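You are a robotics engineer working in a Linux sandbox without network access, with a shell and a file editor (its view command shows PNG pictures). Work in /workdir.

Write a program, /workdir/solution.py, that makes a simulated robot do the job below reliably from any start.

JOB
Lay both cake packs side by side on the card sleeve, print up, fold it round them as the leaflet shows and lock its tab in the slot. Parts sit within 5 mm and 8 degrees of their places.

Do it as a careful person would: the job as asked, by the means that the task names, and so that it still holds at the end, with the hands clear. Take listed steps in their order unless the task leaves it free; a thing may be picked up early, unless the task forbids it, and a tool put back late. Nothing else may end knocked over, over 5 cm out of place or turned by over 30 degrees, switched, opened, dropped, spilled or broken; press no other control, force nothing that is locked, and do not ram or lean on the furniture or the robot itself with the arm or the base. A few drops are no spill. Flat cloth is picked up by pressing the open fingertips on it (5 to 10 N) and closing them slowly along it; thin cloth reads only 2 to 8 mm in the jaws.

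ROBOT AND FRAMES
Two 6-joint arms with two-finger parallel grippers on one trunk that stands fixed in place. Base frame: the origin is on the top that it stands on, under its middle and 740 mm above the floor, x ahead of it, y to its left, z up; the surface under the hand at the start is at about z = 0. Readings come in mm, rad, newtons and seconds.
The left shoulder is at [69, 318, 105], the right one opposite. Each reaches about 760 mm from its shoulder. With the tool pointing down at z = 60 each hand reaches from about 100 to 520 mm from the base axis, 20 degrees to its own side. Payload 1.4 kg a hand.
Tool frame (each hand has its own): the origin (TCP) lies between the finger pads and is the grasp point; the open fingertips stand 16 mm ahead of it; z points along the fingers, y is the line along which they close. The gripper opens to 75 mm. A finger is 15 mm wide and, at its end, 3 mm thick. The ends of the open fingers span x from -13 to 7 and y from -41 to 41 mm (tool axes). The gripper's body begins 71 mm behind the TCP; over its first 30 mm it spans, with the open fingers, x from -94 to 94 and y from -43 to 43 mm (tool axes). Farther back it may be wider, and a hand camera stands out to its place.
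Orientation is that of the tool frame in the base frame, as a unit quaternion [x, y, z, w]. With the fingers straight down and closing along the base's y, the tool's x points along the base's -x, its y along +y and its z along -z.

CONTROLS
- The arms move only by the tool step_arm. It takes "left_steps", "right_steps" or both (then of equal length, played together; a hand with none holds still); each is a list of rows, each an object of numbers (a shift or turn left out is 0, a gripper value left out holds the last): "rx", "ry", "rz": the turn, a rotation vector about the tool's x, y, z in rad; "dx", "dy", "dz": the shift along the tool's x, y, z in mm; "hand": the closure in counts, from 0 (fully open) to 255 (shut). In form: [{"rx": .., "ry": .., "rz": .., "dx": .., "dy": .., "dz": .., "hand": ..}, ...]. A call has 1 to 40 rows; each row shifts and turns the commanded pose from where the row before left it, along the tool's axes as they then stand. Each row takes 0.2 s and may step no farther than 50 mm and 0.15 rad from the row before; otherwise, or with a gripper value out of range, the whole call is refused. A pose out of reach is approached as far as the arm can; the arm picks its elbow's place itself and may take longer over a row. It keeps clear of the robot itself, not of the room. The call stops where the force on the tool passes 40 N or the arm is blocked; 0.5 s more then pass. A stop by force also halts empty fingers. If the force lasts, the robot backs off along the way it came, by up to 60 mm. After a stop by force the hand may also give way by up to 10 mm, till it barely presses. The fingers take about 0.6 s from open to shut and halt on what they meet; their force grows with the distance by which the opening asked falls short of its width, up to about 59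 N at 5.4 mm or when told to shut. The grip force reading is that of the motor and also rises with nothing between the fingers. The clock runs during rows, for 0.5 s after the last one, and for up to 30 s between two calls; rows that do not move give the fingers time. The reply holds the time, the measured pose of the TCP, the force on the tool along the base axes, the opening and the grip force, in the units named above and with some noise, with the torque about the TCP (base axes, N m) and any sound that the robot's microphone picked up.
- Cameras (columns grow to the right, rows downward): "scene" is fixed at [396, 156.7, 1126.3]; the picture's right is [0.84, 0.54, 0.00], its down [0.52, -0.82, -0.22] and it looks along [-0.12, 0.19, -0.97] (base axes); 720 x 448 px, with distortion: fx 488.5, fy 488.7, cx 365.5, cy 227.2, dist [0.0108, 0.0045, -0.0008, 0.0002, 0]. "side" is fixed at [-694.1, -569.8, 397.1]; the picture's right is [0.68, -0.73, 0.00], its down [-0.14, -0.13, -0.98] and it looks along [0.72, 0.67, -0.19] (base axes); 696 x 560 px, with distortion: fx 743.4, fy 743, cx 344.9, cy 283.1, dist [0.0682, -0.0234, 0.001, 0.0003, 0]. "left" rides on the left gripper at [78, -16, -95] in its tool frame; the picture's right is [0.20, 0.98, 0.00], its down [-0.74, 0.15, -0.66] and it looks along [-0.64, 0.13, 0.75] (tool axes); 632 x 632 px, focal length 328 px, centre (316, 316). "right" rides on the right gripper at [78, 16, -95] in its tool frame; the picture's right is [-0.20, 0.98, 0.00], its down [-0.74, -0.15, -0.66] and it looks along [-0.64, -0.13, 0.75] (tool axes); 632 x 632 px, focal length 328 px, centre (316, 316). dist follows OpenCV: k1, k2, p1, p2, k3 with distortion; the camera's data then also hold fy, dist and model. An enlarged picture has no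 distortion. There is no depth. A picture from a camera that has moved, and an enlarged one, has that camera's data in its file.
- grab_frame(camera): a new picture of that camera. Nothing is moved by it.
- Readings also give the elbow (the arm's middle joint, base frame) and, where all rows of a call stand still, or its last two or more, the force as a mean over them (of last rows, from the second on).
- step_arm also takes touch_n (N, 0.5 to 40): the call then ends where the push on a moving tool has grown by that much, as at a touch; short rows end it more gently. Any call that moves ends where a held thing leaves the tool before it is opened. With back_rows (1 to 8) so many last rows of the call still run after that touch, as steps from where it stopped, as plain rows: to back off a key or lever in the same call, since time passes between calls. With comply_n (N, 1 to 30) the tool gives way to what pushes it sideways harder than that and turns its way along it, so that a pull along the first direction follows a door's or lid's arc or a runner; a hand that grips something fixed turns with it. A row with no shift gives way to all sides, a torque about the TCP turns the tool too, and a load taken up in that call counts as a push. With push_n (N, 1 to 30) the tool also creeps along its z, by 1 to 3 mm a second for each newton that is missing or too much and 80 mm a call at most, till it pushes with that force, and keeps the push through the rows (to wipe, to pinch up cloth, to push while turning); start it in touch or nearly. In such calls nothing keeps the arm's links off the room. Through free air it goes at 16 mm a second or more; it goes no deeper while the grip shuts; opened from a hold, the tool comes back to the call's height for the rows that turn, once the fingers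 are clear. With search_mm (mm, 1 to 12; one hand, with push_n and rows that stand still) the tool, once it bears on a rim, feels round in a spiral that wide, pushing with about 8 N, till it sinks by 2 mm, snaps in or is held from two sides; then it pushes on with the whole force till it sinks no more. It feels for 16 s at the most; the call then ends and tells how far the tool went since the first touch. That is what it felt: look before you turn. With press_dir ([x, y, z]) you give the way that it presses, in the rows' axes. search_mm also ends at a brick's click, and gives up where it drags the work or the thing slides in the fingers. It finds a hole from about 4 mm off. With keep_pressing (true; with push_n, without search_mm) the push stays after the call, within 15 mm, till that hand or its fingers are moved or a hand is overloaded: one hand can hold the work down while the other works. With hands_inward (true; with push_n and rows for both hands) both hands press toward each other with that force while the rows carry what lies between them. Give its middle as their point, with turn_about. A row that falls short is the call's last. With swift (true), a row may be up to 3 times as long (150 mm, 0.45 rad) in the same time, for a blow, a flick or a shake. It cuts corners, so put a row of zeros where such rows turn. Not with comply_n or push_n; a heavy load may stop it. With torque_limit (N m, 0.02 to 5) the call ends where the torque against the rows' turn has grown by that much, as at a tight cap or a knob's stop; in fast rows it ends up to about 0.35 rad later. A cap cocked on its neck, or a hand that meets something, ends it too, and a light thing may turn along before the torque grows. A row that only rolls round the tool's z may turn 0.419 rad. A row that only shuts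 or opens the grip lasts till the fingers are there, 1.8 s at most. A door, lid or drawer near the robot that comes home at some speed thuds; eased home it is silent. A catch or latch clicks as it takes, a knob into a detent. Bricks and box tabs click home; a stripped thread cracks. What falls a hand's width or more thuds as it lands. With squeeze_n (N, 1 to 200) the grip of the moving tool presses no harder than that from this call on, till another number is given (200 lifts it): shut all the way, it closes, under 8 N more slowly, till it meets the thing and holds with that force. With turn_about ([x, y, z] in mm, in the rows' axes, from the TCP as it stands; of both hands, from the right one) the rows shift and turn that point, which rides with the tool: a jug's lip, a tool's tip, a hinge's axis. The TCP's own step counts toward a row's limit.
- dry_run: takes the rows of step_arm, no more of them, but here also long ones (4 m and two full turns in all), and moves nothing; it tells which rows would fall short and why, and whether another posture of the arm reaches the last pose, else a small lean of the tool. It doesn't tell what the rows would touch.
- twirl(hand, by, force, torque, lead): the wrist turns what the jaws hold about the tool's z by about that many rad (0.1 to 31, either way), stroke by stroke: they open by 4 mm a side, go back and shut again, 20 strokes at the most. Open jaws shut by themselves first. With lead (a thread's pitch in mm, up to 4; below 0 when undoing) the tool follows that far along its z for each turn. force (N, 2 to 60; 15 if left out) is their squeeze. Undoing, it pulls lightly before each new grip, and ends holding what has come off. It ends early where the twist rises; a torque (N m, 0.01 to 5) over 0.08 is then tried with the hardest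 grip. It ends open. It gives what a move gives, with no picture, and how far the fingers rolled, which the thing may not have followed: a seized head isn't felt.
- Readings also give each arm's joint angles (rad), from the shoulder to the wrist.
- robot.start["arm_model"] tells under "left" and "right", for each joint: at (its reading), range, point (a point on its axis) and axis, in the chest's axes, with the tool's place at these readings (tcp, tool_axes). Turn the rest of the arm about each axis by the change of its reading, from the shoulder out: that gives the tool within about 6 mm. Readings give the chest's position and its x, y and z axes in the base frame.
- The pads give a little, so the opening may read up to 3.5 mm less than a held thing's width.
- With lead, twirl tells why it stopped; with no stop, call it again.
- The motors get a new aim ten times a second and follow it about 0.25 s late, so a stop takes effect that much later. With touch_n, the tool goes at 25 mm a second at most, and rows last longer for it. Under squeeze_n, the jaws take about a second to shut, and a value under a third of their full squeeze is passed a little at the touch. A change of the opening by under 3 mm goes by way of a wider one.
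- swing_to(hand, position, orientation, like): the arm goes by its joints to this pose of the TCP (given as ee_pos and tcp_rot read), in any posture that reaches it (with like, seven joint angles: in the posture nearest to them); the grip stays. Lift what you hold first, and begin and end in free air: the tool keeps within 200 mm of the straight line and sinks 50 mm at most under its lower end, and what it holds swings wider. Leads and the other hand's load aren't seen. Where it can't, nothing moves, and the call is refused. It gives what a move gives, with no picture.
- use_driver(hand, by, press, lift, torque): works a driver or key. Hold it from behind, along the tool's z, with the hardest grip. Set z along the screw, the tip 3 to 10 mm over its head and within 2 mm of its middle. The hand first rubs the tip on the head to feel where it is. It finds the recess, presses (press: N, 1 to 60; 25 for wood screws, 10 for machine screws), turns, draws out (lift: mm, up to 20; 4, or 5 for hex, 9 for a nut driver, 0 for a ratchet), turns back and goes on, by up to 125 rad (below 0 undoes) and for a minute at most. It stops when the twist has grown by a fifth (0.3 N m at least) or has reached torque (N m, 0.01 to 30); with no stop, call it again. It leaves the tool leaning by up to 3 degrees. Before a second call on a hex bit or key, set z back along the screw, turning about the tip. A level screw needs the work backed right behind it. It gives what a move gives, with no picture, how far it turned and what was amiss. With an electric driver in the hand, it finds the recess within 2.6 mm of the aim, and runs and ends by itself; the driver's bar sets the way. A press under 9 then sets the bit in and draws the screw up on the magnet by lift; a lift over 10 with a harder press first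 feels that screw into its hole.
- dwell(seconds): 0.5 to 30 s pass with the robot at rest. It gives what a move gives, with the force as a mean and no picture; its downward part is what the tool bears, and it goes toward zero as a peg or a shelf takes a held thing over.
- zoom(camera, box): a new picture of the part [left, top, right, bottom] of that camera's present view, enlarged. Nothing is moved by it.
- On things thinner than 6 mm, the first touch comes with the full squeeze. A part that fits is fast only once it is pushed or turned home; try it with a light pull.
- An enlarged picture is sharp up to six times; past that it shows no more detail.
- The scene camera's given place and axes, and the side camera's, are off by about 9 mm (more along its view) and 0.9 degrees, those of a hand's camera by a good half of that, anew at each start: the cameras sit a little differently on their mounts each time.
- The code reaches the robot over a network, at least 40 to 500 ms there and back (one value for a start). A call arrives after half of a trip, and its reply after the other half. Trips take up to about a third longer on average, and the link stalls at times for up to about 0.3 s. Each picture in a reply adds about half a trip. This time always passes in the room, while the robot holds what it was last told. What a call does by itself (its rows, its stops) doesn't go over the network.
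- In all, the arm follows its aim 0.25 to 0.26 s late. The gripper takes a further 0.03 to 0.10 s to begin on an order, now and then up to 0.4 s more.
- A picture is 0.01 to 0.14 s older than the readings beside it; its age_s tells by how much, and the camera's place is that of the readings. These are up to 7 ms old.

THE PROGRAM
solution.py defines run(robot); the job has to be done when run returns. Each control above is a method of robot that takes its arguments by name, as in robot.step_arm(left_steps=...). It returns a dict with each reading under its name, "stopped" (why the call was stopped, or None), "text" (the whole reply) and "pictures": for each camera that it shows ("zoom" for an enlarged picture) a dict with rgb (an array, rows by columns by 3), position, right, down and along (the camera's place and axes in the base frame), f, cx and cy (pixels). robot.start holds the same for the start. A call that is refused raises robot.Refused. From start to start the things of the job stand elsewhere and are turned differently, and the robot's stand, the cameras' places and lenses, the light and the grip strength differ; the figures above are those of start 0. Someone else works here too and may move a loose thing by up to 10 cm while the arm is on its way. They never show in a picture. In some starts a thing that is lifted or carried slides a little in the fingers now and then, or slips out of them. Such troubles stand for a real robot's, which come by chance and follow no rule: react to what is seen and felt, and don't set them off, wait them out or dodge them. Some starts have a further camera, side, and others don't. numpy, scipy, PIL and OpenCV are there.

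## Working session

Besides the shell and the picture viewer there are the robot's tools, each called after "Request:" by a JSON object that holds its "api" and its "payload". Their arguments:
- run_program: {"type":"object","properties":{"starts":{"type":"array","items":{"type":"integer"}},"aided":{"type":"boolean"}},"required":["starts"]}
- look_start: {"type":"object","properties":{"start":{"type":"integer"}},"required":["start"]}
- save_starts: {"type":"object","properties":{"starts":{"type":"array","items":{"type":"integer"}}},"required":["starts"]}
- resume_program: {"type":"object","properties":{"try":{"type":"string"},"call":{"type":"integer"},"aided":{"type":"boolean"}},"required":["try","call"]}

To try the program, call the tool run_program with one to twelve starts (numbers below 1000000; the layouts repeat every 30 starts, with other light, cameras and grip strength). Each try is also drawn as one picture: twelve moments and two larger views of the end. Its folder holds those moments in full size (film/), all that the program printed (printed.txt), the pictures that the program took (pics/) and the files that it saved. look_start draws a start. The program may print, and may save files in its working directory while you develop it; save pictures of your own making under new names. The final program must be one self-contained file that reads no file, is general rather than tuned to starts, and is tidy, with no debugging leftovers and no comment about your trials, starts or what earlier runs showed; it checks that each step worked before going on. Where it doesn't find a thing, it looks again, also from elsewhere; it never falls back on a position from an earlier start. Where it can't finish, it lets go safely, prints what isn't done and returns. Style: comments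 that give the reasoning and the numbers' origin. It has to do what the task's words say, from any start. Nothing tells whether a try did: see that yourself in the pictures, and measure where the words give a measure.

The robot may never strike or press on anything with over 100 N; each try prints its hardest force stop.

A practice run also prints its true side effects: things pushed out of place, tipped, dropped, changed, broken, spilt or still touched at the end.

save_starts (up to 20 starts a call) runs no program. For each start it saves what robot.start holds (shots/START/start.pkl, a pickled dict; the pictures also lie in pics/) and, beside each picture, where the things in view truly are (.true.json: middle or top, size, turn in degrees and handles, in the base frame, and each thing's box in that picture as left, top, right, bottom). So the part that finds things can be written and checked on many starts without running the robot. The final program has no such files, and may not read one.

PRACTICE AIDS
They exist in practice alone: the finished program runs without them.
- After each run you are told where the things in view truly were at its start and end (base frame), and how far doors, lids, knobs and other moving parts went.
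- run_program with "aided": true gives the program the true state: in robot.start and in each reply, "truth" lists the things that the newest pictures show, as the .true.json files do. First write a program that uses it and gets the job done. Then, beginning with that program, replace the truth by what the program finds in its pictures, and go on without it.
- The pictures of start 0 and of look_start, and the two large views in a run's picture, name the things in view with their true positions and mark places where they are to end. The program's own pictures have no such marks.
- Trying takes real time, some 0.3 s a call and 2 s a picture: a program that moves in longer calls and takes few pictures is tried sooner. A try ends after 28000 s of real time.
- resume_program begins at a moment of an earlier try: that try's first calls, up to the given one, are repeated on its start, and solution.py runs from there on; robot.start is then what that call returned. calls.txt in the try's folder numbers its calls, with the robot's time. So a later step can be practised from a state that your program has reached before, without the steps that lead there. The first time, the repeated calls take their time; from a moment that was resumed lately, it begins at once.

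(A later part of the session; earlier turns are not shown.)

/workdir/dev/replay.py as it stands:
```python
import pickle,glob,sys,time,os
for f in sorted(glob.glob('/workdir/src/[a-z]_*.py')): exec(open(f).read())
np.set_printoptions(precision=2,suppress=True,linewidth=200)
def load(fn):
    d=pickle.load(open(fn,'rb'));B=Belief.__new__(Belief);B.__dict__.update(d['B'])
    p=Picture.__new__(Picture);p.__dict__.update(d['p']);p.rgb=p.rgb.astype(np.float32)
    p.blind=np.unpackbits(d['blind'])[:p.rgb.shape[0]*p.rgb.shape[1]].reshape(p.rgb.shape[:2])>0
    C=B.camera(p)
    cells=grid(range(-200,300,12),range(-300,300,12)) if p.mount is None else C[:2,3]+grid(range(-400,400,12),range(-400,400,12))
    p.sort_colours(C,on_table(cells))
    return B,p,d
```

```bash
cd /workdir; cat dev/hook.py; cat dev/log.sh; ls runs | tail -15; cat dev/ck.py; cat dev/mock.py
```

```text
# ======================= dev hooks
import pickle, time as _time, traceback
np.set_printoptions(precision=1, suppress=True, linewidth=220)
TRUTH = {}
_print = print; _log = open('log.txt', 'w'); _T0 = _time.time()
def print(*a, **k):
    _print(*a, file=_log, flush=True)
    if a and isinstance(a[0], str) and a[0].startswith(('Setback', 'Giving', 'Both', 'Trace', 'END')): _print(*[str(x)[:110] if a[0][0] == 'S' else x for x in a])
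LOG = []; FORCES = []; RESUME = None
class Spy:
    def __init__(s, robot):
        s._r = robot; s.start = robot.start; s.Refused = robot.Refused; s.n = 0; s.note(robot.start)
    def note(s, r):
        s.last = r
        for t in r.get('truth') or []:
            if t['name'] != 'cake pack': TRUTH[t['name']] = t
        P = [t for t in r.get('truth') or [] if t['name'] == 'cake pack']
        if r.get('truth'): TRUTH['packs'] = P
        return r
    def __getattr__(s, k):
        def call(**kw):
            s.n += 1
            r = s.note(getattr(s._r, k)(**kw))
            if k == 'step_arm' and CELL:
                a = CELL[0].arm; FORCES.append((s.n, a.side, joints_for(pose_read(r, a.name), a.side), joints_for(a.aim, a.side), r[a.name + '_contact_force'], r[a.name + '_torque']))
            for l in r['text'].split('\n'):
                if l.startswith('heard'): print('   ', s.n, l)
            return r
        return call
def _sp(t): return np.r_[t['centre'][:2], rad(t['yaw'])]
def truth_line(B=None):
    if 'card sleeve' not in TRUTH: return ''
    S = flat(_sp(TRUTH['card sleeve'])); o = f"T{np.r_[S[:2,3], TRUTH['card sleeve']['yaw']].round().astype(int)}"
    if TRUTH['card sleeve']['tilt']: o += f" tilt{TRUTH['card sleeve']['tilt']}"
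    o += ' f' + str([round(TRUTH.get('card sleeve ' + k, {}).get('now', -99)) for k in ('side wall', 'top panel', 'tab wall')])
    for t in TRUTH.get('packs', []):
        e = spot_of(inv(S) @ flat(_sp(t))); o += f" P({e[0]:.1f},{e[1]:.1f},{t['centre'][2]:.0f}/{np.degrees(e[2])%180:.0f}" + (f" tilt{t['tilt']}" if t['tilt'] else '') + ')'
    return o
def belief_line(c):
    B = c.belief; th = B.things()
    if B.held: th[B.held] = c.tool() @ th[B.held]
    s = spot_of(th[0]); o = f"B{np.r_[s[:2], np.degrees(s[2])].round().astype(int)} f{np.degrees(B.folds()).round().astype(int)}"
    for T in th[1:]:
        e = spot_of(inv(th[0]) @ T); o += f" P({e[0]:.1f},{e[1]:.1f},{T[2,3]+20:.0f}/{np.degrees(e[2])%180:.0f})"
    return o
def overlay(B, p):
    im = p.rgb[..., ::-1].astype('B').copy(); im[p.blind, 2] = 120
    try:
        o = Outline(p, B.camera(p), B.boxes(p.joints), (0, 1, 2), p.blind); uv = B.predict(p, o, B.x); out, h = o.measure(p, uv, 3)
        for a, b, c in zip(uv, out, h): cv2.circle(im, tuple(np.int32(a + .5)), 1, (255, 0, 0) if c and not abs(b) < 2.4 else (0, 255, 0) if abs(b) < 2.4 else (0, 0, 255), -1)
    except Exception as e: print('overlay', e)
    return im
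CELL = []
_see = Belief.see; _fit = Belief.fit; _depth = [0]
def fit(B, p, things):
    r = _fit(B, p, things); B._last = r[2], r[3]; return r
def see(B, p, things=(0, 1, 2)):
    if _depth[0]: return _see(B, p, things)
    c = CELL[0]; t0 = _time.process_time(); before = B.tool(c.arm.q); rel0 = inv(before) @ B.things()[0]
    state = pickle.dumps(B.__dict__)
    _depth[0] = 1
    try: r = _see(B, p, things)
    finally: _depth[0] = 0
    n = c.robot.n; jump = (inv(B.things()[0]) @ B.tool(c.arm.q) - inv(rel0))[:3, 3]
    print(f"{n} see {'scene' if p.mount is None else 'hand'} {list(things)} ok{sorted(r[0])} no{sorted(r[1])} {B._last[0]}/{B._last[1]} {_time.process_time()-t0:.1f}s jump{jump} {belief_line(c)}\n        {truth_line()}")
    cv2.imwrite(f'ov{n:03d}.jpg', overlay(B, p))
    pickle.dump(dict(B=pickle.loads(state), things=things, p={k: (v.astype('B') if k == 'rgb' else v) for k, v in p.__dict__.items() if k in ('rgb', 'given', 'focal', 'centre', 'distortion', 'size', 'mount', 'joints')}, blind=np.packbits(p.blind), truth=dict(TRUTH)), open(f'see{n:03d}.pkl', 'wb'))
    return r
Belief.see = see; Belief.fit = fit
_learn = Arm.learn
def learn(a):
    LOG.append((a.goal.copy(), a.heading.copy(), joints_for(a.aim, a.side) - a.q, a.weight_torques(a.goal)))
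    print(a.robot.n, 'travel miss %.1f' % a.miss(), 'lag', (joints_for(a.aim, a.side) - a.q) * 1e3, 'head', a.heading.astype(int), 'err', (a.goal - a.q) * 1e3)
    _learn(a)
Arm.learn = learn
_mr = Cell.measure_room
def mr(c):
    CELL[:] = [c]; _mr(c)
    print('room leaflet', c.leaflet[:2], np.degrees(c.leaflet[2]).round(), 'edges', c.room.table.inside(c.room.base), 'offsets', np.degrees(c.belief.x[:6]), 'shift', c.belief.x[Belief.AT['shift']], 'true leaflet', spot_of(flat(_sp(TRUTH['twin pack leaflet'])) @ shift(0, -96))[:2] if 'twin pack leaflet' in TRUTH else '')
Cell.measure_room = mr

def tips_line(c):
    P = placed(inv(c.sleeve()) @ c.tool(), [[0, s * c.arm.width / 2, TIP] for s in (-1, 1)]); P = P[np.argsort(P[:, 0] + .3 * P[:, 2])]
    return f"B{P[0]} A{P[1]} w{c.arm.width} miss{c.arm.miss():.1f} F{c.robot.last.get(c.arm.name + '_contact_force')}"
def true_tab():
    try: return (panel_frames(rad([TRUTH['card sleeve ' + k]['now'] for k in ('side wall', 'top panel', 'tab wall')]))[3] @ shift(23.5))[[0, 2], 3]
    except KeyError: return ''
def debug(c, tag):
    if tag[0] in ('astride', 'pinched', 'creased') and tag[1] != 62 and TRUTH: c.robot.grab_frame(camera=c.arm.name)
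    if tag[0] == 'stroke': tag = f"stroke {tag[1] * [1, 1, 57.3]} read {tag[2] * [1, 1, 57.3]} true {spot_of(inv(BEFORE[0]) @ flat(_sp(TRUTH['card sleeve']))) * [1, 1, 57.3] if BEFORE else ''} N{tag[3]} way{tag[4]}"
    elif tag[0] in ('tab', 'missed'): tag = f'{tag[0]} {np.array(tag[1:])} true {true_tab()}'
    print(c.robot.n, 'dbg', tag, tips_line(c), truth_line())
BEFORE = []
_press = Cell.press
def press(c, *a):
    r = _press(c, *a); BEFORE[:] = [flat(_sp(TRUTH['card sleeve']))] if 'card sleeve' in TRUTH else []; return r
Cell.press = press
Job.debug = debug
class Pk(pickle.Pickler):
    def persistent_id(s, o):
        if isinstance(o, Spy): return 'robot'
        if isinstance(o, type) and globals().get(o.__name__) is o and o.__name__ in 'Job Cell Arm Belief Room Table Slides Picture'.split(): return o.__name__
    def reducer_override(s, o):
        if isinstance(o, (Job, Arm, Belief, Room, Table, Slides, Picture)):
            d = dict(o.__dict__)
            if isinstance(o, Job): d['scenes'] = d['scenes'][:2]
            return copyreg._reconstructor, (type(o), object, None), d
        return NotImplemented
import copyreg, gzip
def checkpoint(c, name):
    with gzip.open(f'ck{c.robot.n:03d}_{name}.pkl', 'wb', compresslevel=1) as f: Pk(f).dump(c)
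def restore(fn, robot):
    u = pickle.Unpickler(gzip.open(fn)); u.persistent_load = lambda k: robot if k == 'robot' else globals()[k]
    return u.load()
def traced(cls, name, show=lambda c, a, r: ''):
    f = getattr(cls, name)
    def g(c, *a, **k):
        if name in ('bring_sleeve', 'lay_packs', 'snug_packs', 'lock', 'tuck_in'): checkpoint(c, name)
        print(f"{c.robot.n} > {name} [{_time.time()-_T0:.0f}s]"); r = f(c, *a, **k); print(c.robot.n, '<', name, show(c, a, r)); return r
    setattr(cls, name, g)
for _n in 'bring_sleeve stroke pick_up release lay_packs snug_packs crease lock tuck_in let_go find see_folds'.split():
    if _n != 'find': traced(Job, _n, lambda c, a, r: tips_line(c) + ' ' + truth_line())
traced(Cell, 'press', lambda c, a, r: f'sunk {r[2,3]-a[0][2,3]:.1f} ' + tips_line(c))
_settle = Arm.settle
def settle(a, within=1.2):
    m = a.miss(); n = a.robot.n; _settle(a, within); print(a.robot.n, f'settle {m:.1f} -> {a.miss():.1f} in {a.robot.n-n}')
Arm.settle = settle
_plan = Slides.plan
def plan(S, sleeve, packs):
    path, aside = _plan(S, sleeve, packs); f, cam = S.room.folding_room(path[[0, -1]])
    print('plan', path[0, :2], np.degrees(path[0, 2]).round(), '->', path[-1, :2], np.degrees(path[-1, 2]).round(), 'room', f, 'cam', cam[1], 'len %.0f' % S.apart(path[1:], path[:-1]).sum(), 'aside', aside)
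    return path, aside
Slides.plan = plan
_run = run
def run(robot):
    robot = Spy(robot)
    try:
        if RESUME:
            job = restore(RESUME[0], robot); robot.n = int(RESUME[0].split('/ck')[1][:3]); CELL[:] = [job]
            RESUME[1](job)
        else: _run(robot)
    except Exception: print(traceback.format_exc())
    print('END', robot.n, 'calls', f'{_time.time()-_T0:.0f}s', truth_line(), '|', belief_line(CELL[0]))
    pickle.dump((LOG, FORCES), open('lag.pkl', 'wb'))
#!/bin/bash
# usage: log.sh START [grep -v pattern] [cols]
d=$(ls -d /workdir/runs/*_start$1 | tail -1); echo $d; grep -Ev "${2:-travel miss}" $d/log.txt | cut -c1-${3:-210}
039_start8
039_start9
040_start0
041_start0
041_start5
042_start0
042_start1
042_start10
042_start11
042_start12
042_start4
042_start6
042_start7
042_start8
042_start9
exec(open('/workdir/dev/replay.py').read())
import gzip
def restore(fn):
    u = pickle.Unpickler(gzip.open(fn)); u.persistent_load = lambda k: None if k == 'robot' else globals()[k]
    return u.load()
exec(open('/workdir/dev/replay.py').read())
import json,traceback
np.set_printoptions(precision=0,suppress=True)
class Fake:
    class Refused(Exception): pass
def truth(s):
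    T={}
    for f in sorted(glob.glob(f'/workdir/shots/{s}/**/*.true.json',recursive=True)):
        d=json.load(open(f)); d=d if isinstance(d,list) else d.get('things',d)
        for t in d: T[t['name'],tuple(np.round(t['centre'][:2],-1))]=t
    return list(T.values())
def mock(s,verbose=False):
    r=Fake(); r.start=pickle.load(open(f'/workdir/shots/{s}/start.pkl','rb'))
    job=Job(r); log=[]; n=[0]; worst=[99,'']; step=['']
    sp=lambda t:np.r_[t['centre'][:2],rad(t['yaw'])]
    T=truth(s); P=[t for t in T if t['name']=='cake pack']; S=[t for t in T if t['name']=='card sleeve']
    if len(P)!=2 or not S: return print(s,'no truth')
    for i,t in enumerate(S[:1]+P): job.belief.put(i,flat(sp(t)))
    job.standing=np.mean([t['centre'][:2] for t in S[:1]+P],0)
    job.lost=set(); job.margin=14; job.doubted=set(); job.measure_room()
    a=job.arm
    def send(rows,**o):
        n[0]+=1; a.q=a.goal
        al=job.room.allowance(joints_for(a.aim,a.side),a.width)
        if al<worst[0]: worst[:]=[al,step[0]]
        for w in rows:
            if 'hand' in w: a.width=OPEN*(1-w['hand']/255)
        if a.width==0 and o.get('squeeze_n')==15: a.width=49
        if a.width==0 and o.get('squeeze_n')==200: a.width=1.2
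    a.send=send; a.learn=lambda:None
    def glance(things=(0,1,2)):
        job.guesses=[]; return set(things)
    job.glance=glance
    def tuck(): a.clicked=True; return True
    job.tuck_in=tuck
    def dbg(t):
        if t[0]=='stroke': log.append(f'{norm(t[1][:2]):.0f}/{np.degrees(t[1][2]):.0f}'+('' if t[3]==12 else 'L'))
    job.debug=dbg
    c=job.carry
    def carry(p,place,aside=0.): log.append('lay' if place[2,3]>1 else 'park'); return c(p,place,aside)
    job.carry=carry
    t0=time.process_time(); res='ok'
    try:
        job.slides=Slides(job.room)
        for f in (Job.bring_sleeve,Job.lay_packs,Job.snug_packs,Job.lock,Job.retire):
            step[0]=f.__name__; f(job)
    except Setback as e:
        res=f'FAIL {step[0]}: {e}'
        if verbose: traceback.print_exc()
    sl=job.belief.spots()[0]; fr,cam=job.room.folding_room(sl[None])
    print(s,res,' '.join(log[:22]),'| end',sl[:2],np.degrees(sl[2]).round(),'room',fr,'cam',cam*a.side,'guard %.0f %s'%tuple(worst),f'{time.process_time()-t0:.0f}s',flush=True)
    return job
if __name__=='__main__':
    for s in sys.argv[1:]: mock(int(s),len(sys.argv)==2)
```

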